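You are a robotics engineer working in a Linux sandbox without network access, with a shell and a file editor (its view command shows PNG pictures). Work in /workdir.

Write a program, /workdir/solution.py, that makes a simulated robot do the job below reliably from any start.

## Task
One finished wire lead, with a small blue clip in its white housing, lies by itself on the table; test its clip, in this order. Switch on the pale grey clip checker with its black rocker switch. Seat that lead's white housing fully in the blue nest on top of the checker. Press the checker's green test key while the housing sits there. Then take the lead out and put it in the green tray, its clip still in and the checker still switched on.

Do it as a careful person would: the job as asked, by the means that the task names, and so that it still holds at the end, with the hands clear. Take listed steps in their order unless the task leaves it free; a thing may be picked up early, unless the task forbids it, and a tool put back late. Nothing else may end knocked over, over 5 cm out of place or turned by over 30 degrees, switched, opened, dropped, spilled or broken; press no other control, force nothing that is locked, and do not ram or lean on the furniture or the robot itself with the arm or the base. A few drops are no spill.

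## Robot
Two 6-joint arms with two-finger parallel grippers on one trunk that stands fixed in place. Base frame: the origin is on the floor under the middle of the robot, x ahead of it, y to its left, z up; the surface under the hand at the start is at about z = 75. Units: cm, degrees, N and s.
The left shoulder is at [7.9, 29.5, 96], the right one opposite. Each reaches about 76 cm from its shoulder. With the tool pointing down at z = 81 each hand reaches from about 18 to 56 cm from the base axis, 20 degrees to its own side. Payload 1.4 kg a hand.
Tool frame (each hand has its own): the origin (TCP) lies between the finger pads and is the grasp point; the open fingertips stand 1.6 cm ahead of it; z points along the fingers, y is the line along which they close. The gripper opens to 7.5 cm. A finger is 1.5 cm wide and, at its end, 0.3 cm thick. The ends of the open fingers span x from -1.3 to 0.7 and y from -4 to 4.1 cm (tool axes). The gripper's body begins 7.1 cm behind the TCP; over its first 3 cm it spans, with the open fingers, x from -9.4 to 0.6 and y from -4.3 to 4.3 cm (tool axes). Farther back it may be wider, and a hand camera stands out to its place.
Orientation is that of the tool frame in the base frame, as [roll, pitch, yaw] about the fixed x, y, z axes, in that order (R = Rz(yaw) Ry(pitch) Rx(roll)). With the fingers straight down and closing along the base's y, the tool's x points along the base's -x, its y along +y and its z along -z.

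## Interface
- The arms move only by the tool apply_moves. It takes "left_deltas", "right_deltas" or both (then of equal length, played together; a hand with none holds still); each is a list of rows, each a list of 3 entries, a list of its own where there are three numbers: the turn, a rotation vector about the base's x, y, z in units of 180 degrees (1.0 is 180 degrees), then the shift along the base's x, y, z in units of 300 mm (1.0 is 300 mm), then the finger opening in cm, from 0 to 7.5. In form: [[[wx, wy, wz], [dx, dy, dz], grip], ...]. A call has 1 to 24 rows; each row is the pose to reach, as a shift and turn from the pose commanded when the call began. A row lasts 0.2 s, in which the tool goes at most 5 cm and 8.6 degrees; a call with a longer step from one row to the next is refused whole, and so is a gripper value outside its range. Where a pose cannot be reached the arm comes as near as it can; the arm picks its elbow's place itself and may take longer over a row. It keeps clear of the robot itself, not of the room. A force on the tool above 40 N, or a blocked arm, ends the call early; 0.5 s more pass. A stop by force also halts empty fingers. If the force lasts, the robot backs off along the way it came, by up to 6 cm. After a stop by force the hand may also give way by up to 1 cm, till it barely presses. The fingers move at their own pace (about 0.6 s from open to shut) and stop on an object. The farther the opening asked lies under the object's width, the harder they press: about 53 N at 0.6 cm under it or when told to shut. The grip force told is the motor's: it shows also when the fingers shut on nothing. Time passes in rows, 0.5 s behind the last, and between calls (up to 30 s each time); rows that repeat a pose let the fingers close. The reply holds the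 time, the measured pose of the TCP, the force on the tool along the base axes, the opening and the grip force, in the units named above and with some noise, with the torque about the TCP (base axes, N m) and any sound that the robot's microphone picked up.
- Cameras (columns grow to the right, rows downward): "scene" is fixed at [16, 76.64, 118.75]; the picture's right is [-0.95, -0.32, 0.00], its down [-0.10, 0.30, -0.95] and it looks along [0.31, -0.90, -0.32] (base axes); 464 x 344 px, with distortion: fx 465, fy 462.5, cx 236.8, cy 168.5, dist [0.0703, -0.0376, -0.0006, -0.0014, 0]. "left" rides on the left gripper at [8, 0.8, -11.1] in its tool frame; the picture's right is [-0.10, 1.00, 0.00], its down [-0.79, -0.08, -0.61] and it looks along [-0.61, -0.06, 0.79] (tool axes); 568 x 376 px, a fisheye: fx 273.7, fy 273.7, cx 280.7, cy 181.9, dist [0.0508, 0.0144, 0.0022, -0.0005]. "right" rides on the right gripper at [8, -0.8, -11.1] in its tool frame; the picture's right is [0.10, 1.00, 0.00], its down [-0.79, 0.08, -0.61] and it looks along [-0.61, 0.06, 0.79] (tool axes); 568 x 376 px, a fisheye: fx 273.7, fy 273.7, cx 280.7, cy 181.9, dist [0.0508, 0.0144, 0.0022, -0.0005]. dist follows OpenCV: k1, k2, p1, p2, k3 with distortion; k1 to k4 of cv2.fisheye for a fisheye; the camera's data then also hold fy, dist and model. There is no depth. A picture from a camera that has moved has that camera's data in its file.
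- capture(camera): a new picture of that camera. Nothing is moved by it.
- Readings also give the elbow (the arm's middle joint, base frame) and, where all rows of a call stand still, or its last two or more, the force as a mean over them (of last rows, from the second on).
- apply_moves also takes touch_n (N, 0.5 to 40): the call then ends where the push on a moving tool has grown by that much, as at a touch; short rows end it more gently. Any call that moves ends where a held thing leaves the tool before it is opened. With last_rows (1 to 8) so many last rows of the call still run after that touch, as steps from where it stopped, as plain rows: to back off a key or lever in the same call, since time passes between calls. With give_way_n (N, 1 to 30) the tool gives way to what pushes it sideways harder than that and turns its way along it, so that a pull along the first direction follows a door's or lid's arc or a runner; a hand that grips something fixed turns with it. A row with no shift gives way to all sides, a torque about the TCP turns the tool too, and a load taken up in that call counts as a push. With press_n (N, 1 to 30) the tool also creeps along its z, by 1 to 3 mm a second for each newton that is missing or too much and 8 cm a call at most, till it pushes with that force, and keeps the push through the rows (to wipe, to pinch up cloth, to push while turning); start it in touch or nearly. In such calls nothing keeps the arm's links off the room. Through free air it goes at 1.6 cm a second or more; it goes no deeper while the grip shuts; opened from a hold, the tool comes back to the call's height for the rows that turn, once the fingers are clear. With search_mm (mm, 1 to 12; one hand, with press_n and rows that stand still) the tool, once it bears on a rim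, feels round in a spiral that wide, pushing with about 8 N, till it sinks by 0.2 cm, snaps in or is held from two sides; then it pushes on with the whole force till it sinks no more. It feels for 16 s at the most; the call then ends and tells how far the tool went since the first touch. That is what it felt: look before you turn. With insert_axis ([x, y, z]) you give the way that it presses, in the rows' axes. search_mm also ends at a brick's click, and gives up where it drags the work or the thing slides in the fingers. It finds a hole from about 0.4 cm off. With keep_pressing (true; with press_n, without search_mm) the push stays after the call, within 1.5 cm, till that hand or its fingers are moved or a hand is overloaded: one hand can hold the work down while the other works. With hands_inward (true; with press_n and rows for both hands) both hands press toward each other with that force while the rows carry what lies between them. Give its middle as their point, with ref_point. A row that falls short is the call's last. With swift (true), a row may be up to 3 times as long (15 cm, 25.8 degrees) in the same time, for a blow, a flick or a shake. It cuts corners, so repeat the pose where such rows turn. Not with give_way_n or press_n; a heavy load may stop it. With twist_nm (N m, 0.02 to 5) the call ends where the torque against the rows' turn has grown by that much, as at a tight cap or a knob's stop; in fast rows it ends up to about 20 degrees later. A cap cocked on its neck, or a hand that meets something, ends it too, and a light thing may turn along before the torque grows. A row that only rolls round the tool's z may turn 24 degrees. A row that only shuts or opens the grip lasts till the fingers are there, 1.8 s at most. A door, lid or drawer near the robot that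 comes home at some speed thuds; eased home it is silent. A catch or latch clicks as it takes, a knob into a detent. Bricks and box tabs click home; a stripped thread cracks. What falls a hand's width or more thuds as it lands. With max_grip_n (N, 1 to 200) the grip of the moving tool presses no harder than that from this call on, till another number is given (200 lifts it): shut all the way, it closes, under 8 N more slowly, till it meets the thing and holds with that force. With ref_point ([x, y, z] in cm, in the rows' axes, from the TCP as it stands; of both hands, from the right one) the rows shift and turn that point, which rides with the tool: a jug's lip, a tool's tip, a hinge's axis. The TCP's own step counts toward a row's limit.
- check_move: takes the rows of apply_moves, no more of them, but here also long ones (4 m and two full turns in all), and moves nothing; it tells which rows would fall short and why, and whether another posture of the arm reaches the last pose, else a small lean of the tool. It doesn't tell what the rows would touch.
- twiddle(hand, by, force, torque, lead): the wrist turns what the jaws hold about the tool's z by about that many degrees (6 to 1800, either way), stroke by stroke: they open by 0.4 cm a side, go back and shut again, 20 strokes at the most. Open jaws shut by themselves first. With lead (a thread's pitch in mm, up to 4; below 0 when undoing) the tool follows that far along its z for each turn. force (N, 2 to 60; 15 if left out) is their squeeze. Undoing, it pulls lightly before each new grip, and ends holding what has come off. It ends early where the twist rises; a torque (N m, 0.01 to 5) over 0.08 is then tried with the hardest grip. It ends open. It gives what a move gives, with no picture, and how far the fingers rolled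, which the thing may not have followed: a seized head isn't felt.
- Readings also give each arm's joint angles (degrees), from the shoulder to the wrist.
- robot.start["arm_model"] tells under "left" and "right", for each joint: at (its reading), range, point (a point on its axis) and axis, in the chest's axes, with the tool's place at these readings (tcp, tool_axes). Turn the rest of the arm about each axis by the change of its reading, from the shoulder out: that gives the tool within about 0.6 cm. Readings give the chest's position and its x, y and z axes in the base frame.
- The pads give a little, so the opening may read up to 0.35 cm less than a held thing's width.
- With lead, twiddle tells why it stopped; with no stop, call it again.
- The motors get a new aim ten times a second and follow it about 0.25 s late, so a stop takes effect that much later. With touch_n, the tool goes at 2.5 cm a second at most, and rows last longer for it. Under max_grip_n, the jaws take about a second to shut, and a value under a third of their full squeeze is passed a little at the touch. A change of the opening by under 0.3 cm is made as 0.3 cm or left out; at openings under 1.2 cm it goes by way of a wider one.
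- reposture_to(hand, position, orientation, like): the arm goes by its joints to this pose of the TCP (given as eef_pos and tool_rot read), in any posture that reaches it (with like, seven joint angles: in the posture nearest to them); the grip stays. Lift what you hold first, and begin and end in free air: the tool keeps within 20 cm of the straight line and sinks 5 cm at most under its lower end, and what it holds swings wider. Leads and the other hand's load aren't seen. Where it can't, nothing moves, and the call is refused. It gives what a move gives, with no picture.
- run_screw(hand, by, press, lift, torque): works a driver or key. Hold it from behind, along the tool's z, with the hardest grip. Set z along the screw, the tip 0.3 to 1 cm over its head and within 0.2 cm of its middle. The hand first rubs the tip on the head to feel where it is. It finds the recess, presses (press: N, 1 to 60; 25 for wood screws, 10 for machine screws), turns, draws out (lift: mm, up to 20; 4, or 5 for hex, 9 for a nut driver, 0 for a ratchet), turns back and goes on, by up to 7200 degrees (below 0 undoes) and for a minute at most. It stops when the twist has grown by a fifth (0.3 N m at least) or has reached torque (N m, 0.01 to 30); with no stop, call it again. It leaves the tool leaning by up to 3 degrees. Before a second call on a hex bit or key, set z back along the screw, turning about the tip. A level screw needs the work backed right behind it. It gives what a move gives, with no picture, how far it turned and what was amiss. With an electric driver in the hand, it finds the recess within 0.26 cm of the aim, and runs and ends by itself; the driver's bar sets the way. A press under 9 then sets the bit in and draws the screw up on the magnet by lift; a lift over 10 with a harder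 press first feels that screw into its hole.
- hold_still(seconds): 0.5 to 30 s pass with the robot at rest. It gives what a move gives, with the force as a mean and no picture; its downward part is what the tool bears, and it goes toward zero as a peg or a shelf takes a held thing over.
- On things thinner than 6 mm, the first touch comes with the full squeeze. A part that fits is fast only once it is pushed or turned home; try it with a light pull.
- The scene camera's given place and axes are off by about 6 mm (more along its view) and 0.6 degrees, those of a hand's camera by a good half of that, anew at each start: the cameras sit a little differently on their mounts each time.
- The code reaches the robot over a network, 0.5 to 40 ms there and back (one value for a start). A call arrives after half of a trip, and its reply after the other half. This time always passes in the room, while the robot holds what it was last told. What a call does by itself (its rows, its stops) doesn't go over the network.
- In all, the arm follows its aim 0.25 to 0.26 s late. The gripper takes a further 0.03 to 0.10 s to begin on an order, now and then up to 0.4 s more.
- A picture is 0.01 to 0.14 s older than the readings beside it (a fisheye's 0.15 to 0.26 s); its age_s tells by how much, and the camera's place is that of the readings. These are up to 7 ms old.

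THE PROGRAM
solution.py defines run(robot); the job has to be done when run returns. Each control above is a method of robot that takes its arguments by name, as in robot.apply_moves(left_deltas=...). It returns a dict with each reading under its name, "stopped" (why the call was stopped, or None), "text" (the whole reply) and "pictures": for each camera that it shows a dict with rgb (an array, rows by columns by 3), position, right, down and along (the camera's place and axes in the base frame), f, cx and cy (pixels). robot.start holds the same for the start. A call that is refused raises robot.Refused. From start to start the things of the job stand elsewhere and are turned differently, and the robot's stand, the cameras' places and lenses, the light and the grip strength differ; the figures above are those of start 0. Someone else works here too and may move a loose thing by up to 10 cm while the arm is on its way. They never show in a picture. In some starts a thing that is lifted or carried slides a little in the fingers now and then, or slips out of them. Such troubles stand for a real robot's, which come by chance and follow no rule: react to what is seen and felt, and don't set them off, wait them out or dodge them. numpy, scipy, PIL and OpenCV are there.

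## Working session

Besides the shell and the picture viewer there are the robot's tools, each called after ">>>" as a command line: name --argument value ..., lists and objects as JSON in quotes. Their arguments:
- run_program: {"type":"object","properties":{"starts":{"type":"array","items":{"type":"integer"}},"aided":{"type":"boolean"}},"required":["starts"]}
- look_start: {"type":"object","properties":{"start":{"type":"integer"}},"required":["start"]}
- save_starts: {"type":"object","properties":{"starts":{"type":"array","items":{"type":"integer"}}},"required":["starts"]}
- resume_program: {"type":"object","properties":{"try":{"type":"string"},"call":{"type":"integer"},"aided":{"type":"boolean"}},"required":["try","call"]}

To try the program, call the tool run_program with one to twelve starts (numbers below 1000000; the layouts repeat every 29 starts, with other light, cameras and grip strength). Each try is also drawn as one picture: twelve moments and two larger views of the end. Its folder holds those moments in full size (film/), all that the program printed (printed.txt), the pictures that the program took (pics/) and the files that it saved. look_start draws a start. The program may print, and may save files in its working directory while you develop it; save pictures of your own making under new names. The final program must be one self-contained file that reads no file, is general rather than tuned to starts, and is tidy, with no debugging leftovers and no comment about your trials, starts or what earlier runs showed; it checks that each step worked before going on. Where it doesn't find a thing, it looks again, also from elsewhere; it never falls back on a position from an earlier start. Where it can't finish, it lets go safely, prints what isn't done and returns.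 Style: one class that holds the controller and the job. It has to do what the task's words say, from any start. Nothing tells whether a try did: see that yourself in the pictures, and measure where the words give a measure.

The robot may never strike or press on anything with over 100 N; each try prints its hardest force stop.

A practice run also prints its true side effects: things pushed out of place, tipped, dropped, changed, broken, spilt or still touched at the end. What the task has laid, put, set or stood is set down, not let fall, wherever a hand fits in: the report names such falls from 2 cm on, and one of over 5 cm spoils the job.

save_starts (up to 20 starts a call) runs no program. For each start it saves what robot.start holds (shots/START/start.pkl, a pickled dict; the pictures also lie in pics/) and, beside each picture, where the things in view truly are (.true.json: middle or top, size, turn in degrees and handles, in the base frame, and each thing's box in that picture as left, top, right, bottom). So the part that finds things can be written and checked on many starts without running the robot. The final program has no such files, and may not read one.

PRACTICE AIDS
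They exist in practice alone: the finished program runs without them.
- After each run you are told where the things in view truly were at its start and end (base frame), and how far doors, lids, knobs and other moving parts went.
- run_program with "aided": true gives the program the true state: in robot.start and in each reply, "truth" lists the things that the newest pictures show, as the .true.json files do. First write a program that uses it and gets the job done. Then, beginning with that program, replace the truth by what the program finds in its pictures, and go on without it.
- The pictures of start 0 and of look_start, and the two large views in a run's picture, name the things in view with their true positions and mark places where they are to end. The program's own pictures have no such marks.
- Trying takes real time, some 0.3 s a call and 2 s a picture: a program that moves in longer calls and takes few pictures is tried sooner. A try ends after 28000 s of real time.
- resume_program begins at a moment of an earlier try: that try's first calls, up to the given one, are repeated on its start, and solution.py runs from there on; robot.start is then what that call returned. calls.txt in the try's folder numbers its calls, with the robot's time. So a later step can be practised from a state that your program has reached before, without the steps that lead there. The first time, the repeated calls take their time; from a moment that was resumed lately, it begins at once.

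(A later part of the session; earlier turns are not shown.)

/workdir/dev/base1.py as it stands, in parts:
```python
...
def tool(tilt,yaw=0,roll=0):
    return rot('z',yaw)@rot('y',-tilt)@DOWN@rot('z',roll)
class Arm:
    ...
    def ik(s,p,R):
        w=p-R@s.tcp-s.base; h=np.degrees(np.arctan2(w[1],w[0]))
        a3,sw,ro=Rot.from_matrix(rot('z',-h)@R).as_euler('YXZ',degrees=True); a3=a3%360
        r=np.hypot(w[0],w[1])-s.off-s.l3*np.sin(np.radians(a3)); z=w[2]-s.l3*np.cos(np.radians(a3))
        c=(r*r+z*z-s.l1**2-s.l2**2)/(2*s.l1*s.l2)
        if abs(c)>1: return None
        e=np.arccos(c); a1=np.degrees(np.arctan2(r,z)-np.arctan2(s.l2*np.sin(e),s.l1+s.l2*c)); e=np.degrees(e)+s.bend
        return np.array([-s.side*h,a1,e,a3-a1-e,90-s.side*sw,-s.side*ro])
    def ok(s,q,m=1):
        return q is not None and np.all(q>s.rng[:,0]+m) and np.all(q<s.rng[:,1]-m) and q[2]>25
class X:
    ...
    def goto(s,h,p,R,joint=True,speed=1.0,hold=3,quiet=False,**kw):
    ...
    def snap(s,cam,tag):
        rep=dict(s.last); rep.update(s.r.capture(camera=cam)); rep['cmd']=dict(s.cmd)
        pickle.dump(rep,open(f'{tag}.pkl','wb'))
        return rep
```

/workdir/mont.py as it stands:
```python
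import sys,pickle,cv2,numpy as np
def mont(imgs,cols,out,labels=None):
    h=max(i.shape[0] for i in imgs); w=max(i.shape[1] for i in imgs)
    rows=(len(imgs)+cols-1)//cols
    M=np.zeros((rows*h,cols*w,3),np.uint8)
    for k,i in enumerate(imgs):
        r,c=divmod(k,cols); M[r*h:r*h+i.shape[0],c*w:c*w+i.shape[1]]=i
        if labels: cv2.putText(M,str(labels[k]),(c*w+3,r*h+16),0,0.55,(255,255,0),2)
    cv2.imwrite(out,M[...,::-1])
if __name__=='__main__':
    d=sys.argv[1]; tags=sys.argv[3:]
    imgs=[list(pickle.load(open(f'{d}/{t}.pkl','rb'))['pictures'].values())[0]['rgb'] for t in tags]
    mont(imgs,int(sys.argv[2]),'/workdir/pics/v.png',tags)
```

```bash
cd /workdir; cat runs/005*/printed.txt | cut -c1-170; python3 mont.py runs/005_start17 3 b0 b1 b2 b3 b4 b4s
```

```text
2.0 goto r [45. -5. 92.] err [ 0.08 -0.22  0.68] [ 0.6 -0.1 -0.4] F [-0.2, 0.5, 1.5] dq [-0.4 -0.6 -0.5  0.8 -0.4  0.2] w 7.5
3.0 hold r [45. -5. 92.] err [ 0.06 -0.2   0.66] [ 0.6 -0.1 -0.3] F [-0.5, -1.0, 0.2] dq [-0.4 -0.6 -0.4  0.8 -0.4  0.2] w 7.5
4.0 hold r [45. -5. 92.] err [ 0.06 -0.2   0.66] [ 0.5 -0.1 -0.4] F [-0.2, -1.0, 1.5] dq [-0.4 -0.6 -0.4  0.8 -0.4  0.2] w 7.5
5.0 hold r [45. -5. 92.] err [ 0.06 -0.19  0.65] [ 0.5 -0.  -0.4] F [-0.9, -0.9, 0.5] dq [-0.4 -0.6 -0.4  0.8 -0.4  0.2] w 7.5
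6.0 hold r [45. -5. 92.] err [ 0.05 -0.19  0.64] [ 0.5 -0.  -0.4] F [-0.2, -0.9, 1.2] dq [-0.4 -0.6 -0.4  0.8 -0.4  0.2] w 7.5
8.6 goto r [52. -2. 90.] err [-0.04  0.09  0.49] [ 0.2 -0.9  0. ] F [-7.2, -3.8, -1.9] dq [ 0.2 -1.2  1.4 -1.   0.4  0.1] w 7.5
11.2 hold r [52. -2. 90.] err [-0.03  0.08  0.49] [ 0.2 -0.9  0. ] F [-6.6, -3.2, -1.9] dq [ 0.2 -1.2  1.4 -1.   0.3  0.1] w 7.5
12.9 goto r [58. -1. 86.] err [-0.08  0.37  0.83] [ 0.8 -0.4  0.3] F [-1.7, 0.1, 1.2] dq [ 0.2 -0.8 -0.1  0.2 -0.5  0.2] w 7.5
15.3 goto r [57.  -0.3 87. ] err [-0.13 -0.11 -0.9 ] [-0.6  1.4  0.1] F [4.9, 2.6, -1.7] dq [-0.2  1.1 -0.8  1.2 -0.5  0.1] w 1.0
16.2 goto r [57.2 -0.3 87. ] err [-0.27 -0.18 -0.91] [-0.6  1.4  0.1] F [1.1, 0.1, -1.3] dq [-0.1  0.8 -0.2  1.  -0.4  0.2] w 1.0
17.2 goto r [57.4 -0.3 87. ] err [-0.22 -0.03 -0.45] [-0.2  0.9  0.1] F [0.3, 0.4, -0.8] dq [ 0.   0.4 -0.2  0.8 -0.3  0.3] w 1.0
18.1 goto r [57.6 -0.3 87. ] err [-0.21  0.03 -0.23] [-0.   0.6  0. ] F [-1.2, 0.0, -0.3] dq [ 0.   0.1  0.   0.5 -0.2  0.3] w 1.0
19.0 goto r [57.8 -0.3 87. ] err [-0.08  0.15  0.21] [ 0.3 -0.  -0.1] F [-4.7, -2.3, -0.3] dq [ 0.1 -0.2 -0.1  0.3 -0.1  0.4] w 1.0
20.0 goto r [58.  -0.3 87. ] err [-0.02  0.2   0.53] [ 0.6 -0.4 -0.1] F [-5.4, -3.5, 0.6] dq [ 0.1 -0.5 -0.1  0.1  0.   0.4] w 1.0
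20.9 goto r [57.8 -0.3 87. ] err [0.14 0.26 0.53] [ 0.6 -0.4  0. ] F [-3.3, -2.6, -0.2] dq [ 0.1 -0.1 -0.7  0.3 -0.1  0.3] w 1.0
21.8 goto r [57.6 -0.3 87. ] err [0.13 0.17 0.22] [ 0.3 -0.   0. ] F [2.9, 2.0, 1.5] dq [-0.1  0.2 -0.8  0.5 -0.2  0.2] w 1.0
22.8 goto r [57.4 -0.3 87. ] err [ 0.05  0.08 -0.16] [-0.   0.4  0.2] F [3.2, 2.3, -0.6] dq [ 0.   0.5 -0.8  0.7 -0.3  0.1] w 1.0
23.7 goto r [57.2 -0.3 87. ] err [-0.11 -0.11 -0.72] [-0.5  1.   0.1] F [3.5, 2.9, -1.1] dq [-0.1  0.9 -0.4  0.7 -0.4 -0. ] w 1.0
24.6 goto r [57.  -0.3 87. ] err [-0.03 -0.16 -0.89] [-0.6  1.2  0.2] F [4.7, 3.5, -0.8] dq [-0.2  1.1 -0.6  0.7 -0.5 -0.1] w 1.0
25.6 goto r [56.8 -0.3 87. ] err [-0.1  -0.12 -0.96] [-0.7  1.2  0.1] F [4.7, 2.6, -1.1] dq [-0.2  1.2 -0.5  0.7 -0.4 -0.1] w 1.0
26.5 goto r [56.6 -0.3 87. ] err [-0.05 -0.27 -1.  ] [-0.7  1.3  0.1] F [5.2, 3.5, -0.6] dq [-0.3  1.1 -0.3  0.6 -0.5 -0.2] w 1.0
27.4 goto r [56.4 -0.3 87. ] err [ 0.03 -0.28 -0.89] [-0.7  1.2  0.1] F [5.2, 3.3, -0.4] dq [-0.4  1.1 -0.6  0.7 -0.6 -0.2] w 1.0
28.4 goto r [56.6 -0.3 87. ] err [-0.15 -0.3  -0.9 ] [-0.7  1.2  0.1] F [1.5, 1.6, -0.7] dq [-0.2  0.8 -0.   0.5 -0.5 -0.1] w 1.0
29.3 goto r [56.8 -0.3 87. ] err [-0.29 -0.27 -0.84] [-0.7  1.2  0.1] F [-2.0, -1.8, -0.5] dq [-0.1  0.5  0.5  0.3 -0.4 -0. ] w 1.0
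30.2 goto r [57.  -0.3 87. ] err [-0.22 -0.16 -0.44] [-0.2  0.6  0.1] F [-2.1, -2.2, 0.6] dq [-0.1  0.1  0.4  0.1 -0.3 -0. ] w 1.0
31.1 goto r [57.  -0.1 87. ] err [-0.09 -0.15 -0.18] [-0.   0.3  0.2] F [-2.8, -3.5, -0.9] dq [-0.1 -0.2  0.5 -0.2 -0.4 -0.1] w 1.0
32.1 goto r [57.   0.1 87. ] err [ 0.07 -0.16  0.21] [ 0.3 -0.1  0.2] F [-1.0, -1.7, -0.4] dq [-0.3 -0.4  0.4 -0.3 -0.5 -0.2] w 1.0
33.0 goto r [57.   0.3 87. ] err [ 0.05 -0.11  0.39] [ 0.3 -0.2  0.2] F [-4.2, -4.1, -0.4] dq [-0.2 -0.6  0.4 -0.2 -0.5 -0.2] w 1.0
33.9 goto r [57.   0.5 87. ] err [-0.04 -0.11  0.44] [ 0.4 -0.2  0.3] F [-3.7, -4.0, 0.7] dq [-0.2 -0.9  0.7 -0.3 -0.4 -0.2] w 1.0
34.9 goto r [57.   0.7 87. ] err [ 0.03 -0.06  0.51] [ 0.4 -0.3  0.3] F [-4.0, -4.2, -0.3] dq [-0.2 -0.8  0.4 -0.2 -0.5 -0.2] w 1.0
35.8 goto r [57.   0.5 87. ] err [0.07 0.06 0.5 ] [ 0.4 -0.3  0.2] F [-0.6, -0.8, 0.3] dq [-0.1 -0.5 -0.1  0.1 -0.3 -0.1] w 1.0
36.7 goto r [57.   0.3 87. ] err [0.15 0.16 0.48] [ 0.4 -0.3  0.1] F [-1.2, -0.8, 0.8] dq [-0.  -0.2 -0.6  0.4 -0.2  0.1] w 1.0
37.7 goto r [57.   0.1 87. ] err [0.1  0.3  0.42] [ 0.3 -0.2  0.1] F [1.8, 2.4, 0.9] dq [ 0.2  0.1 -0.9  0.7 -0.1  0.2] w 1.0
38.6 goto r [57.  -0.1 87. ] err [0.02 0.33 0.2 ] [ 0.1  0.1 -0. ] F [1.1, 2.1, 0.7] dq [ 0.3  0.3 -1.1  0.9  0.1  0.3] w 1.0
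39.5 goto r [57.  -0.3 87. ] err [-0.18  0.16 -0.37] [-0.3  0.6 -0.1] F [2.2, 2.5, -0.4] dq [ 0.2  0.6 -0.5  0.7  0.2  0.4] w 1.0
40.5 goto r [57.  -0.5 87. ] err [-0.2   0.15 -0.54] [-0.4  0.7 -0.2] F [3.7, 3.6, -0.9] dq [ 0.2  0.8 -0.6  0.8  0.3  0.4] w 1.0
41.4 goto r [57.  -0.7 87. ] err [-0.22  0.04 -0.82] [-0.6  0.9 -0.2] F [3.0, 2.8, -1.1] dq [ 0.2  1.  -0.6  0.9  0.3  0.4] w 1.0
42.3 goto r [57.  -0.9 87. ] err [-0.28  0.03 -0.88] [-0.6  0.9 -0.3] F [3.9, 2.9, -1.0] dq [ 0.2  1.  -0.4  0.7  0.3  0.4] w 1.0
43.2 goto r [57.  -0.7 87. ] err [-0.3  -0.13 -0.88] [-0.6  0.9 -0.2] F [1.6, 1.8, -1.0] dq [0.1 0.7 0.1 0.5 0.2 0.3] w 1.0
44.2 goto r [57.  -0.5 87. ] err [-0.36 -0.15 -0.86] [-0.6  0.9 -0. ] F [-0.9, -1.4, -1.6] dq [0.1 0.5 0.5 0.2 0.1 0.2] w 1.0
45.1 goto r [57.  -0.3 87. ] err [-0.18 -0.19 -0.52] [-0.3  0.6 -0.1] F [-2.3, -1.1, -0.6] dq [-0.1  0.2  0.4 -0.  -0.1  0.1] w 1.0
46.0 goto r [57.  -0.3 87.2] err [-0.15 -0.13 -0.62] [-0.3  0.5 -0. ] F [-0.5, -0.5, -0.7] dq [-0.1  0.4  0.4 -0.2 -0.1  0.1] w 1.0
47.0 goto r [57.  -0.3 87.4] err [-0.05 -0.12 -0.6 ] [-0.3  0.5 -0.1] F [-1.1, -1.7, -1.7] dq [-0.1  0.6  0.1 -0.1 -0.1  0.1] w 1.0
47.9 goto r [57.  -0.3 87.6] err [-0.08 -0.2  -0.85] [-0.4  0.6 -0.1] F [-0.3, -0.2, -2.4] dq [-0.2  0.7  0.3 -0.3 -0.1  0.1] w 1.0
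48.8 goto r [57.  -0.3 87.8] err [-0.11 -0.19 -1.01] [-0.5  0.7 -0.1] F [0.4, -0.7, -1.7] dq [-0.1  0.9  0.3 -0.3 -0.1  0.1] w 1.0
49.7 goto r [57.  -0.3 88. ] err [-0.09 -0.33 -1.17] [-0.6  0.9 -0.1] F [-3.3, -2.2, -1.7] dq [-0.2  1.1  0.3 -0.3 -0.1 -0. ] w 1.0
50.7 goto r [57.  -0.3 87.8] err [-0.15 -0.18 -0.97] [-0.6  0.9 -0.1] F [0.4, 1.1, -1.6] dq [-0.1  0.9  0.1  0.1 -0.1  0.1] w 1.0
51.6 goto r [57.  -0.3 87.6] err [-0.16 -0.17 -0.77] [-0.6  0.9 -0.1] F [1.3, 1.0, -1.1] dq [-0.1  0.7 -0.   0.3 -0.1  0.1] w 1.0
52.5 goto r [57.  -0.3 87.4] err [-0.12 -0.18 -0.55] [-0.5  0.8 -0.1] F [4.0, 2.5, -1.3] dq [-0.1  0.6 -0.2  0.6 -0.1  0.1] w 1.0
53.5 goto r [57.  -0.3 87.2] err [-0.11 -0.14 -0.35] [-0.5  0.7 -0.1] F [1.4, 1.1, -0.3] dq [-0.1  0.4 -0.4  0.9 -0.1  0.1] w 1.0
54.4 goto r [57.  -0.3 87. ] err [-0.04 -0.04 -0.06] [-0.2  0.4 -0. ] F [2.0, 2.1, 0.1] dq [-0.1  0.2 -0.5  0.8 -0.1  0.1] w 1.0
55.3 goto r [57.  -0.3 86.8] err [-0.02 -0.08  0.06] [-0.2  0.4 -0. ] F [2.2, 2.2, 0.1] dq [-0.1  0.  -0.4  0.8 -0.1  0.1] w 1.0
56.3 goto r [57.  -0.3 86.6] err [ 0.02 -0.03  0.29] [-0.1  0.2  0. ] F [1.6, 1.3, 1.0] dq [-0.1 -0.1 -0.6  0.9 -0.1  0.1] w 1.0
57.2 goto r [57.  -0.3 86.4] err [ 0.1  -0.01  0.5 ] [ 0.1 -0.1 -0.1] F [0.6, 0.8, 1.9] dq [-0.1 -0.3 -0.6  0.7 -0.1  0.1] w 1.0
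58.1 goto r [57.  -0.3 86.6] err [ 0.1  -0.04  0.29] [ 0.1 -0.  -0.1] F [1.2, 2.0, 0.4] dq [-0.2 -0.1 -0.4  0.4 -0.1  0.1] w 1.0
59.0 goto r [57.  -0.3 86.8] err [0.06 0.02 0.1 ] [ 0.1 -0.  -0. ] F [1.2, 1.0, 0.2] dq [-0.1  0.  -0.2  0.1 -0.1  0.1] w 1.0
60.0 goto r [57.  -0.3 87. ] err [ 0.04  0.01 -0.12] [ 0.1 -0.   0.1] F [-0.6, -0.6, -0.9] dq [-0.1  0.2 -0.  -0.2 -0.1  0.1] w 1.0
```

View /workdir/pics/v.png

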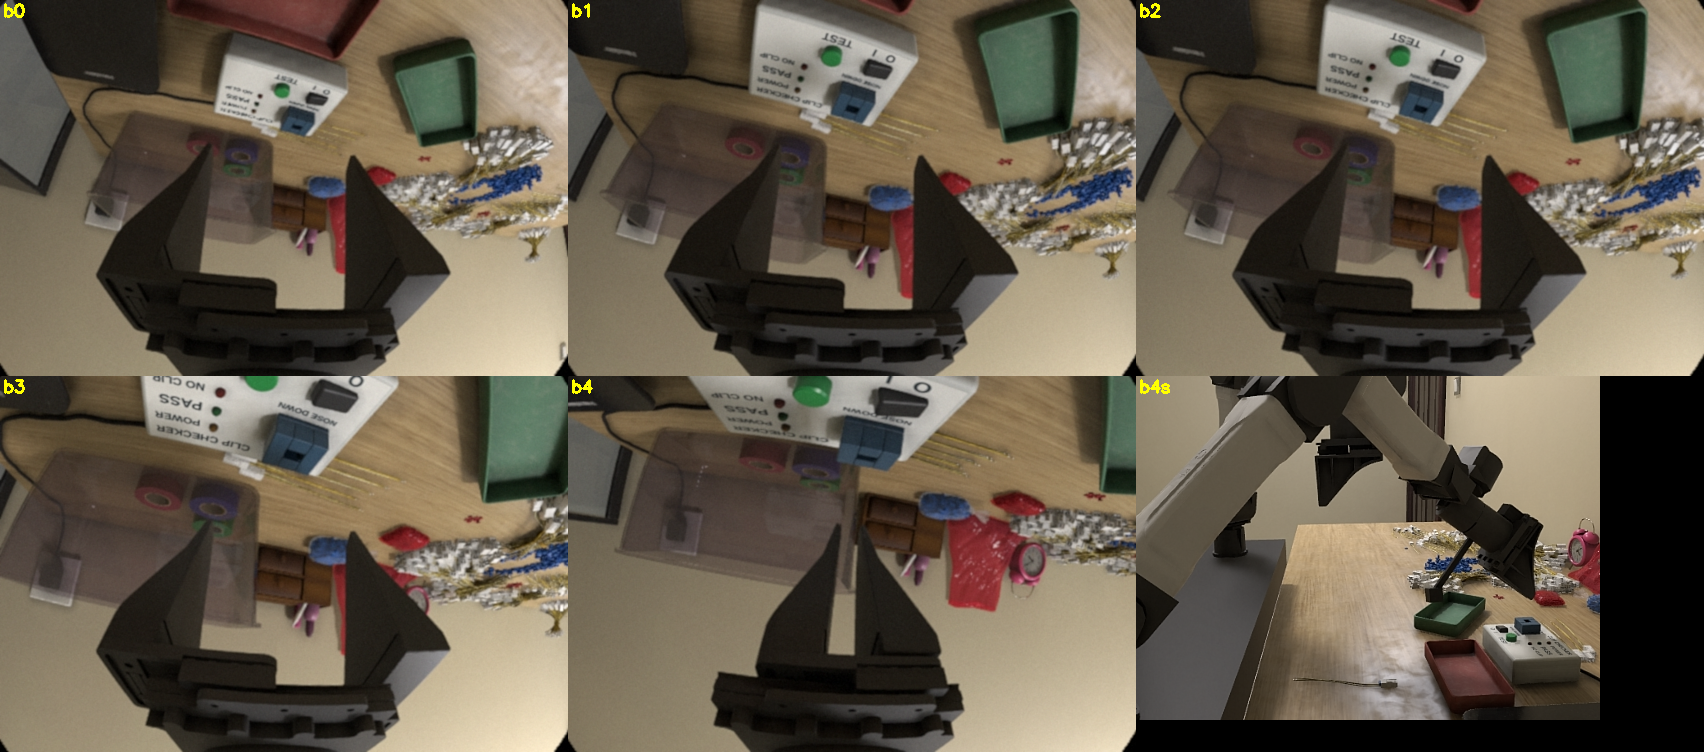

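```bash
cd /workdir; cat >> dev/base1.py <<'E'
import sys
class Tee:
    def __init__(s): s.f=open('log.txt','w')
    def write(s,t): s.f.write(t); s.f.flush()
    def flush(s): pass
def camat(c,R): return np.array(c)-R@np.array([8,0,-11.1])
E
cat dev/base1.py > solution.py; cat >> solution.py <<'E'
def run(robot):
    sys.stdout=Tee()
    x=X(robot); h='right'
    def cam(h,c,R,tag,**kw):
        x.goto(h,camat(c,R),R,**kw); x.snap(h,tag)
    x.goto(h,[40,-8,90],tool(30,0))
    cam(h,[28,-8,81.5],tool(40,0),'c0')
    cam(h,[29,-14,81.5],tool(40,45),'c1')
    x.goto(h,[45,-8,92],tool(30,0))
    cam(h,[51,-0.3,90],tool(35,0),'c2')
    cam(h,[52,-0.3,86.5],tool(45,0),'c3')
    cam(h,[53.5,-4,87],tool(40,45),'c4')
    cam(h,[49,-3,86],tool(45,20),'c5')
    cam(h,[46,-2,84],tool(50,0),'c6')
    x.goto(h,[45,-10,92],tool(30,0))
    x.goto(h,[38,-8,90],tool(0,0),grip=1.0)
    g='left'
    x.goto(g,[36,14,98],tool(30,-60))
    cam(g,[33,12,93],tool(60,-60),'c7')
    x.goto(g,[30,20,98],tool(0,0))
    x.goto(h,[32,-25,98],tool(0,0))
    cam(g,[52,0,93],tool(20,-20),'c8')
    cam(g,[53,4,87],tool(40,-45),'c9')
    cam(g,[55,6,87],tool(40,-70),'c10')
    cam(g,[48,9,87],tool(40,-60),'c11')
E
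python3 - <<'E'
exec(open('/workdir/dev/base1.py').read())
d=pickle.load(open('/workdir/shots/17/start.pkl','rb'))
class R:
    start=d
    def apply_moves(s,**k): return {'stopped':None}
    def capture(s,**k): return {}
import os; os.chdir('/tmp')
g={}; exec(open('/workdir/solution.py').read(),g); o=sys.stdout
try: g['run'](R())
finally: sys.stdout=o
print('ok')
E
```

```text
Traceback (most recent call last):
  File "<stdin>", line 9, in <module>
  File "<string>", line 89, in run
  File "<string>", line 84, in cam
  File "<string>", line 58, in goto
AssertionError: (array([63.92, -0.3 , 85.5 ]), None)
```

```bash
cd /workdir; cat > dry.py <<'E'
import pickle,sys,os
d=pickle.load(open(f'/workdir/shots/{sys.argv[1]}/start.pkl','rb'))
class R:
    start=d
    def apply_moves(s,**k): return {'stopped':None}
    def hold_still(s,**k): return {'stopped':None}
    def capture(s,**k): return {}
os.makedirs('/tmp/dry',exist_ok=True); os.chdir('/tmp/dry')
g={}; exec(open('/workdir/solution.py').read(),g); o=sys.stdout
try: g['run'](R())
finally: sys.stdout=o
print(''.join(l[:l.find('err')]+'\n' for l in open('log.txt')))
E
cat dev/base1.py > solution.py; cat >> solution.py <<'E'
def run(robot):
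    sys.stdout=Tee()
    x=X(robot); h='right'
    def cam(h,c,t0,yaw,tag,**kw):
        for t in range(t0,80,2):
            R=tool(t,yaw)
            if x.arm[h].ok(x.arm[h].ik(camat(c,R),R)): break
        print(tag,t,'err')
        x.goto(h,camat(c,R),R,**kw); x.snap(h,tag)
    x.goto(h,[40,-8,90],tool(30,0))
    cam(h,[28,-8,82.5],40,0,'c0')
    cam(h,[29,-14,82.5],40,45,'c1')
    x.goto(h,[45,-8,92],tool(30,0))
    cam(h,[47,-0.3,92],30,0,'c2')
    cam(h,[50,-0.3,87],45,0,'c3')
    cam(h,[50,-6,88],40,45,'c4')
    cam(h,[47,-3,87],45,20,'c5')
    cam(h,[45,-2,84.5],50,0,'c6')
    x.goto(h,[45,-10,92],tool(30,0))
    x.goto(h,[38,-10,90],tool(0,0),grip=1.0)
    g='left'
    x.goto(g,[36,16,98],tool(30,-60))
    cam(g,[33,14,97],56,-70,'c7')
    x.goto(g,[30,20,98],tool(0,0))
    x.goto(h,[32,-25,98],tool(0,0))
    cam(g,[48,2,94],20,-20,'c8')
    cam(g,[51,6,88],40,-45,'c9')
    cam(g,[53,8,88],36,-75,'c10')
    cam(g,[46,9,88],40,-60,'c11')
E
python3 dry.py 17
```

```text
0.0 goto r [40. -8. 90.] 
c0 40 
0.0 goto r [41.26 -8.   79.14] 
c1 40 
0.0 goto r [38.38 -4.62 79.14] 
0.0 goto r [45. -8. 92.] 
c2 40 
0.0 goto r [60.26 -0.3  88.64] 
c3 45 
0.0 goto r [63.51 -0.3  84.81] 
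c4 40 
0.0 goto r [59.38  3.38 84.64] 
c5 45 
0.0 goto r [59.69  1.62 84.81] 
c6 50 
0.0 goto r [58.65 -2.   83.49] 
0.0 goto r [ 45. -10.  92.] 
0.0 goto r [ 38. -10.  90.] 
0.0 goto l [36. 16. 98.] 
c7 56 
0.0 goto l [37.68  1.15 97.43] 
0.0 goto l [30. 20. 98.] 
0.0 goto r [ 32. -25.  98.] 
c8 44 
0.0 goto l [60.65 -2.61 91.57] 
c9 40 
0.0 goto l [60.38 -3.38 84.64] 
c10 40 
0.0 goto l [56.43 -4.81 84.64] 
c11 40 
0.0 goto l [52.63 -2.49 84.64] 
```

```bash
cd /workdir; sed -i 's/\[28,-8,82.5\],40/[26,-8,82.5],46/; s/\[29,-14,82.5\],40/[28,-15,82.5],46/' solution.py; python3 dry.py 17 | head -5
```

```text
0.0 goto r [40. -8. 90.] 
c0 46 
0.0 goto r [39.54 -8.   80.54] 
c1 46 
0.0 goto r [37.58 -5.42 80.54] 
```

>>> run_program --starts '[17]'

```text
start 17: the program ran to its end; ended at 56 s after 31 calls; force stops 0; side effects: none; picture: runs/006_start17/film.png
truly, at the start (base frame, cm): checker power switch middle [53.8, 0.3, 79.1], turned to -12.0 degrees (shut -12.0, open 12.0); finished wire lead middle [34.2, -8.0, 75.4], turned -90.0 degrees; checker nest top [57.7, -0.3, 79.4], turned -90.0 degrees; checker test key middle [53.8, -3.5, 79.4], slid to -0.0 (shut 0.0, open 0.3); pass tray middle [49.7, 15.4, 76.3], turned -127.0 degrees; rework tray middle [45.3, -7.7, 76.3], turned -90.0 degrees; parts scale tare button middle [43.9, -31.4, 76.9], slid to -0.0 (shut 0.0, open 0.2); parts scale middle [52.5, -25.9, 75.9], turned -90.0 degrees; clip checker middle [56.5, -3.5, 77.8], turned -90.0 degrees; flexible wire lead middle [62.8, -1.2, 75.4], turned -178.0 degrees; flexible wire lead middle [64.1, -1.8, 75.4], turned 179.0 degrees; flexible wire lead middle [52.5, 31.0, 78.3], turned 122.0 degrees; flexible wire lead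 middle [65.4, -2.4, 75.4], turned 177.0 degrees; flexible wire lead middle [66.7, -3.0, 75.4], turned 175.0 degrees; flexible wire lead middle [55.1, 31.0, 77.5], turned 135.0 degrees; flexible wire lead middle [68.1, -1.2, 75.4], turned 173.0 degrees
truly, at the end (base frame, cm): checker power switch middle [53.8, 0.3, 79.1], turned to -12.0 degrees (shut -12.0, open 12.0); finished wire lead middle [34.2, -8.0, 75.4], turned -90.0 degrees; checker nest top [57.7, -0.3, 79.4], turned -90.0 degrees; checker test key middle [53.8, -3.5, 79.4], slid to -0.0 (shut 0.0, open 0.3); pass tray middle [49.7, 15.4, 76.3], turned -127.0 degrees; clip checker middle [56.5, -3.5, 77.8], turned -90.0 degrees; rework tray middle [45.3, -7.7, 76.3], turned -90.0 degrees; flexible wire lead middle [62.8, -1.2, 75.4], turned -178.0 degrees; flexible wire lead middle [64.1, -1.8, 75.4], turned 179.0 degrees; flexible wire lead middle [65.4, -2.4, 75.4], turned 177.0 degrees; flexible wire lead middle [66.7, -3.0, 75.4], turned 175.0 degrees; flexible wire lead middle [68.1, -1.2, 75.4], turned 173.0 degrees; retainer clip middle [33.2, -8.0, 75.5], turned -90.0 degrees; insulating tape roll middle [75.0, -4.0, 76.3], turned -90.0 degrees; parts scale middle [52.5, -25.9, 75.9], turned -90.0 degrees; parts scale tare button middle [43.9, -31.4, 76.9], slid to -0.0 (shut 0.0, open 0.2)
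truly, parts that move: checker power switch turns from -12 (shut) to 12 (open) degrees: -12 at the start, -12 to -12 on the way, -12 at the end; checker test key slides from 0 (shut) to 3 (open) mm: -0 at the start, -0 to -0 on the way, -0 at the end; parts scale tare button slides from 0 (shut) to 2 (open) mm: -0 at the start, -0 to -0 on the way, -0 at the end
```

```bash
cd /workdir; grep -c STOP runs/006*/log.txt; python3 mont.py runs/006_start17 3 c0 c1 c2 c3 c4 c5 c6 c7 c8 c9 c10 c11
```

```text
0
```

View /workdir/pics/v.png

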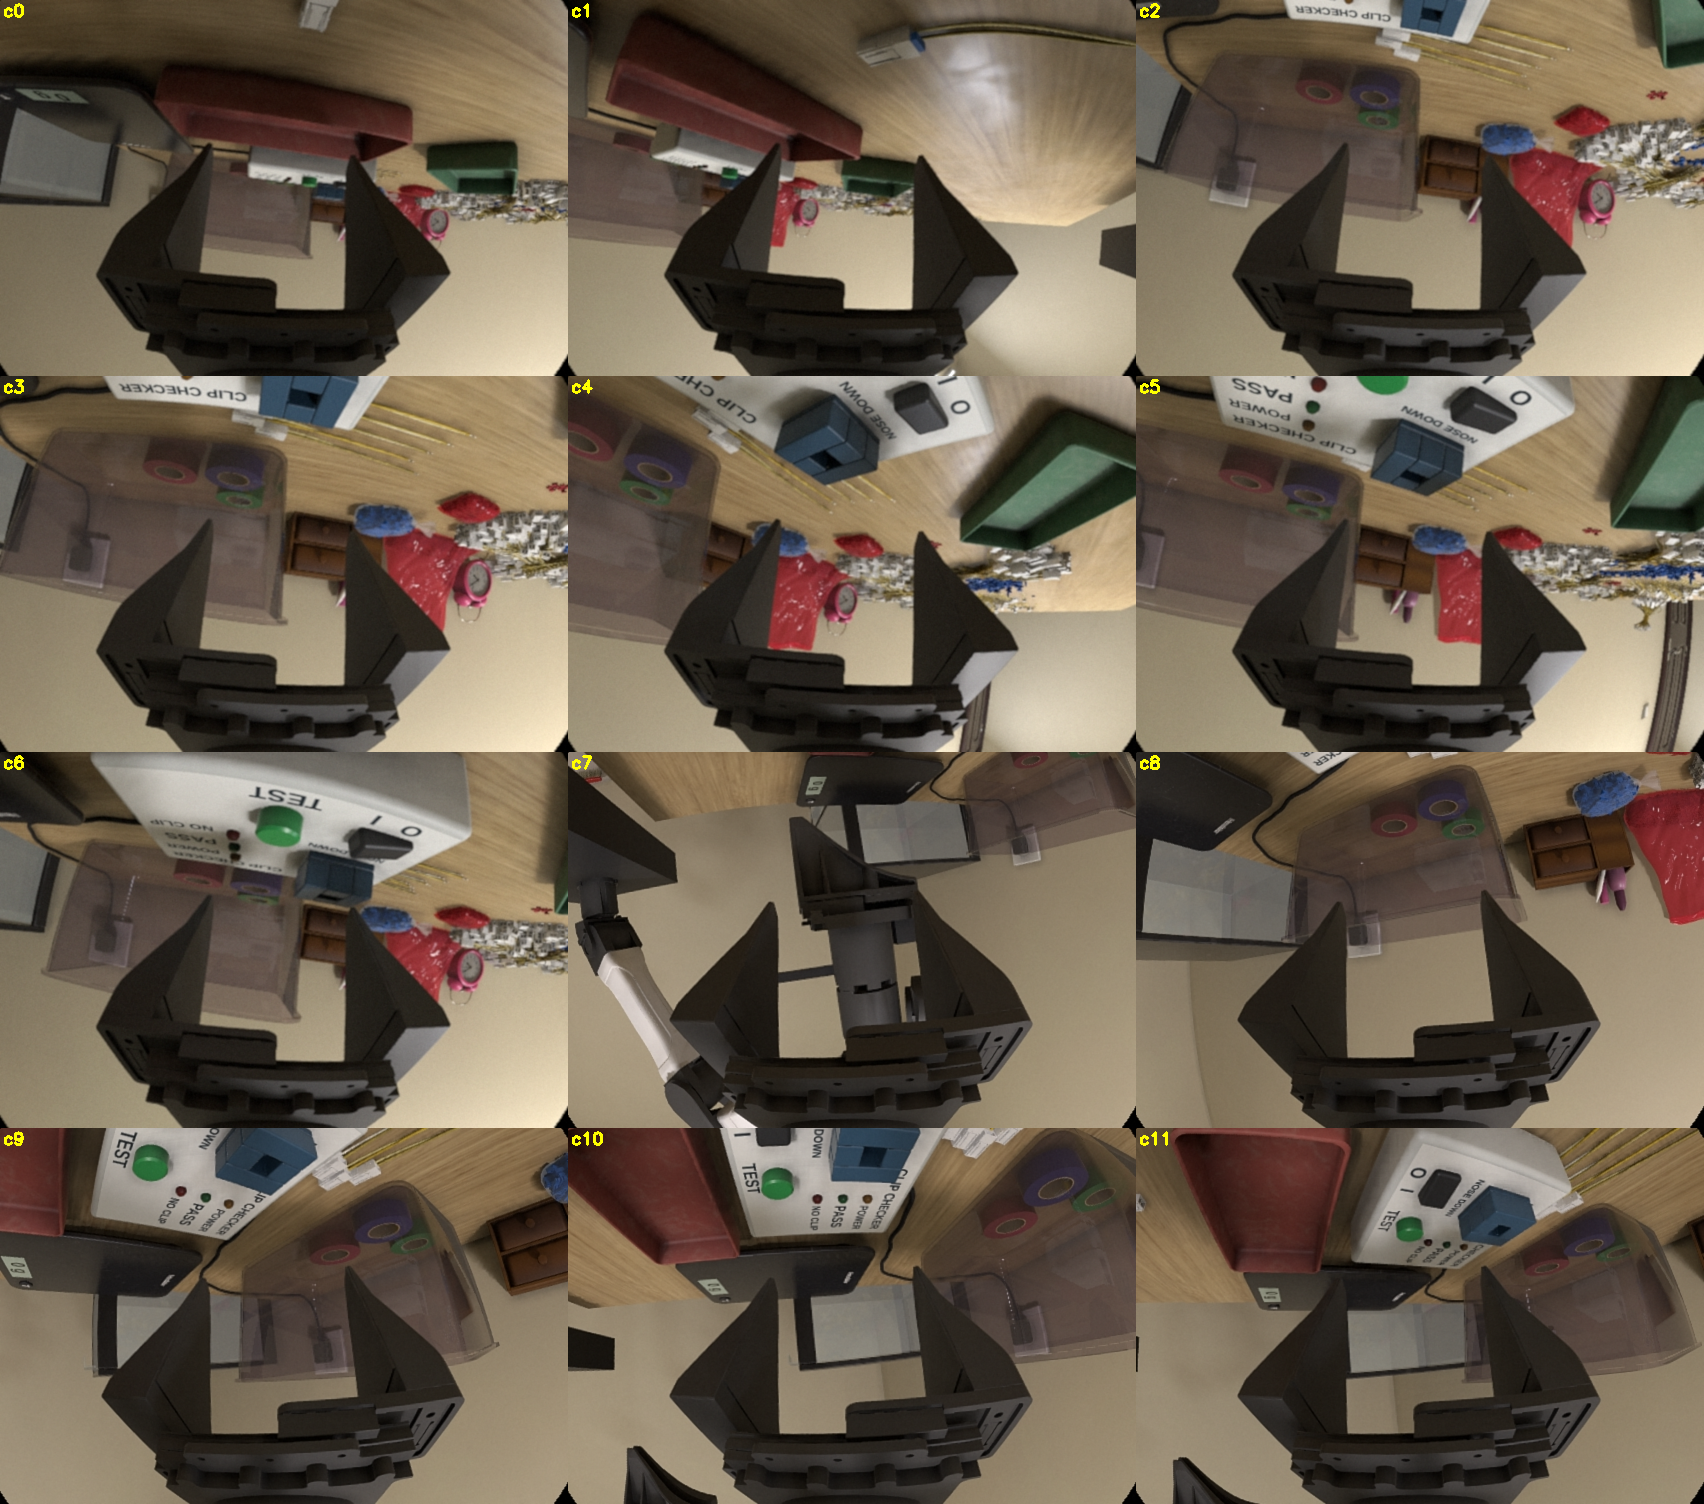

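```bash
cd /workdir; cat > crop.py <<'E'
import sys,pickle,cv2,numpy as np
from mont import mont
def load(f):
    return list(pickle.load(open(f+'.pkl','rb'))['pictures'].values())[0]
def crop(img,cx,cy,w,h,z,gamma=0.7,grid=True):
    x0,y0=int(cx-w/2),int(cy-h/2)
    M=np.array([[z,0,-x0*z+(z-1)/2],[0,z,-y0*z+(z-1)/2]],float)
    o=cv2.warpAffine(img,M,(w*z,h*z),flags=cv2.INTER_CUBIC)
    o=((o/255.)**gamma*255).astype(np.uint8)
    if grid:
        for x in range((x0//20+1)*20,x0+w,20):
            u=int((x-x0)*z+(z-1)/2); cv2.line(o,(u,h*z-6),(u,h*z),(255,0,255),1); cv2.putText(o,str(x),(u-12,h*z-8),0,0.4,(255,0,255),1)
        for y in range((y0//20+1)*20,y0+h,20):
            v=int((y-y0)*z+(z-1)/2); cv2.line(o,(0,v),(6,v),(255,0,255),1); cv2.putText(o,str(y),(8,v+4),0,0.4,(255,0,255),1)
    return o
E
python3 - <<'E'
import sys; sys.path.insert(0,'/workdir')
from crop import *
d='/workdir/runs/006_start17/'
L=[(d+'c1',335,50),('/workdir/runs/004_start2/a1',298,95),(d+'c4',265,55),(d+'c9',265,45),(d+'c6',350,110),(d+'c7',280,115)]
mont([crop(load(f)['rgb'],x,y,130,110,4) for f,x,y in L],3,'/workdir/pics/v.png')
E
```

```text
(no output)
```

View /workdir/pics/v.png

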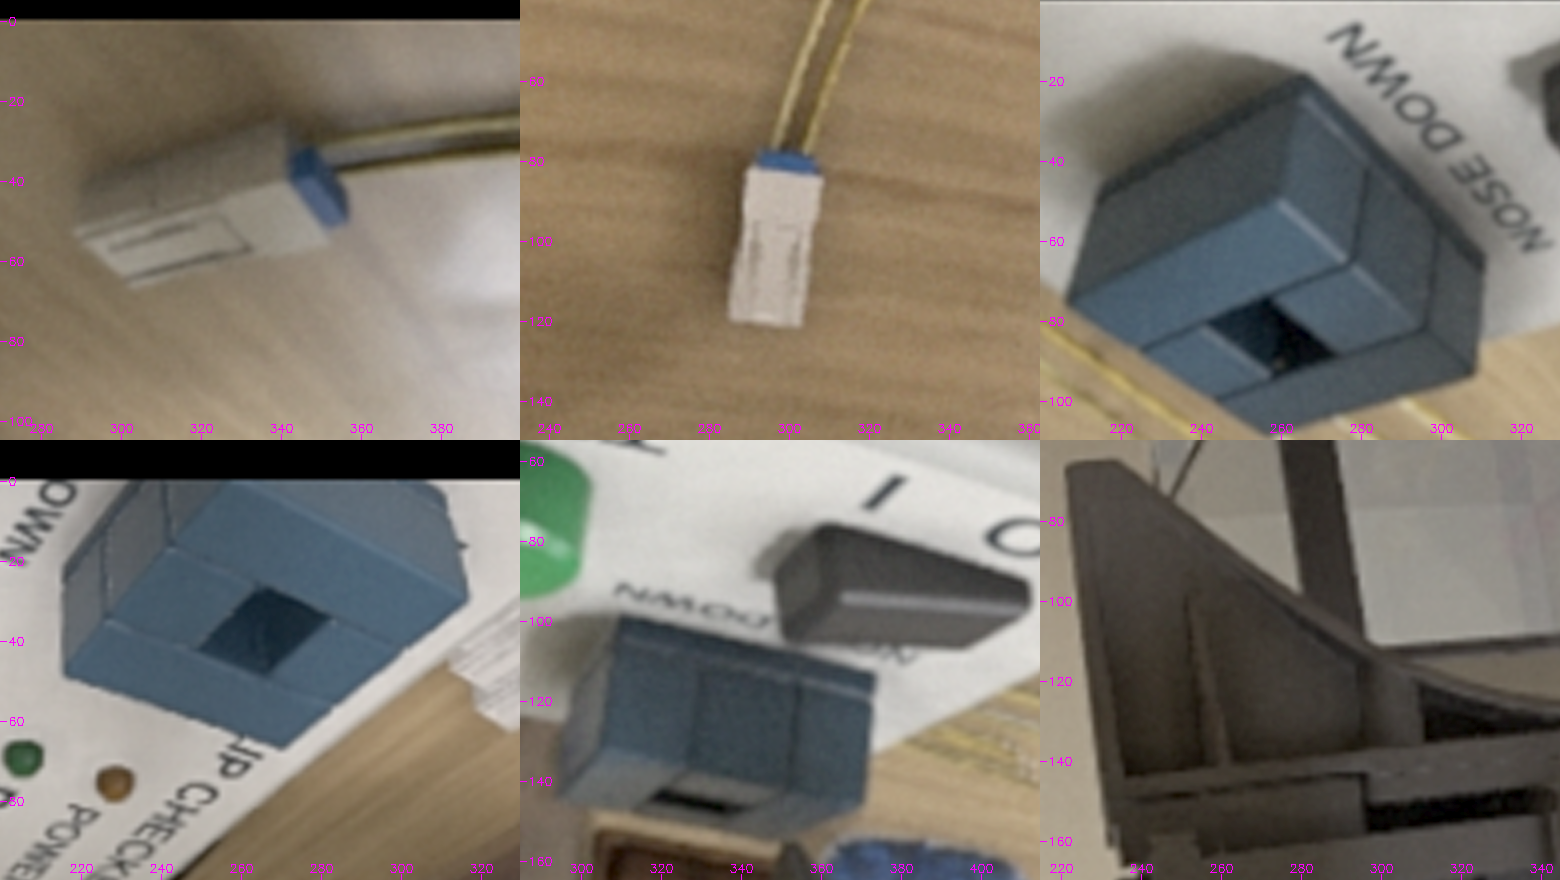

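```bash
cd /workdir
cat > dev/v0.py <<'E'
import numpy as np, cv2, pickle
from scipy.spatial.transform import Rotation as Rot
from scipy.optimize import least_squares
np.set_printoptions(precision=2,suppress=True,linewidth=200)
def load(f):
    rep=pickle.load(open(f+'.pkl','rb')); h,p=list(rep['pictures'].items())[0]
    v=dict(p); R=np.array([p['right'],p['down'],p['along']]).T; u,_,w=np.linalg.svd(R); v['R']=u@w; v['c']=np.array(p['position'],float); v['hand']=h; v['rep']=rep; v['name']=f.split('/')[-1]
    return v
def proj(v,P,c=None,R=None):
    c=v['c'] if c is None else c; R=v['R'] if R is None else R
    Q=(np.asarray(P,float)-c)@R
    r=np.hypot(Q[...,0],Q[...,1])+1e-12; t=np.arctan2(r,Q[...,2]); k=v['dist']; t2=t*t
    s=t*(1+t2*(k[0]+t2*(k[1]+t2*(k[2]+t2*k[3]))))/r
    return np.stack([v['f']*s*Q[...,0]+v['cx'],v['fy']*s*Q[...,1]+v['cy']],-1)
def ray(v,px):
    px=np.asarray(px,float); x=(px[...,0]-v['cx'])/v['f']; y=(px[...,1]-v['cy'])/v['fy']
    d=np.hypot(x,y)+1e-12; t=d.copy(); k=v['dist']
    for _ in range(8):
        t2=t*t; t=d/(1+t2*(k[0]+t2*(k[1]+t2*(k[2]+t2*k[3]))))
    return np.stack([np.sin(t)*x/d,np.sin(t)*y/d,np.cos(t)],-1)@v['R'].T
E
python3 - <<'E'
import sys; sys.path[:0]=['/workdir','/workdir/dev']
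from v0 import *
from crop import crop; from mont import mont
N=np.array([57.7,-0.3,80.7])
out=[]
for f in ['005_start17/b2','005_start17/b3','006_start17/c6','006_start17/c11','006_start17/c10','005_start17/b0']:
    v=load('/workdir/runs/'+f); im=v['rgb'].copy()
    for P in [N,N+[-3.9,-3.2,-1.0],N+[-3.9,.6,-1.2]]:
        u=proj(v,P); cv2.drawMarker(im,tuple(u.round().astype(int)),(255,0,0),cv2.MARKER_CROSS,5)
    u=proj(v,N+[-2,-2,-1])
    out.append(crop(im,u[0],max(u[1],75),260,150,3))
mont(out,2,'/workdir/pics/v.png')
E
```

```text
(no output)
```

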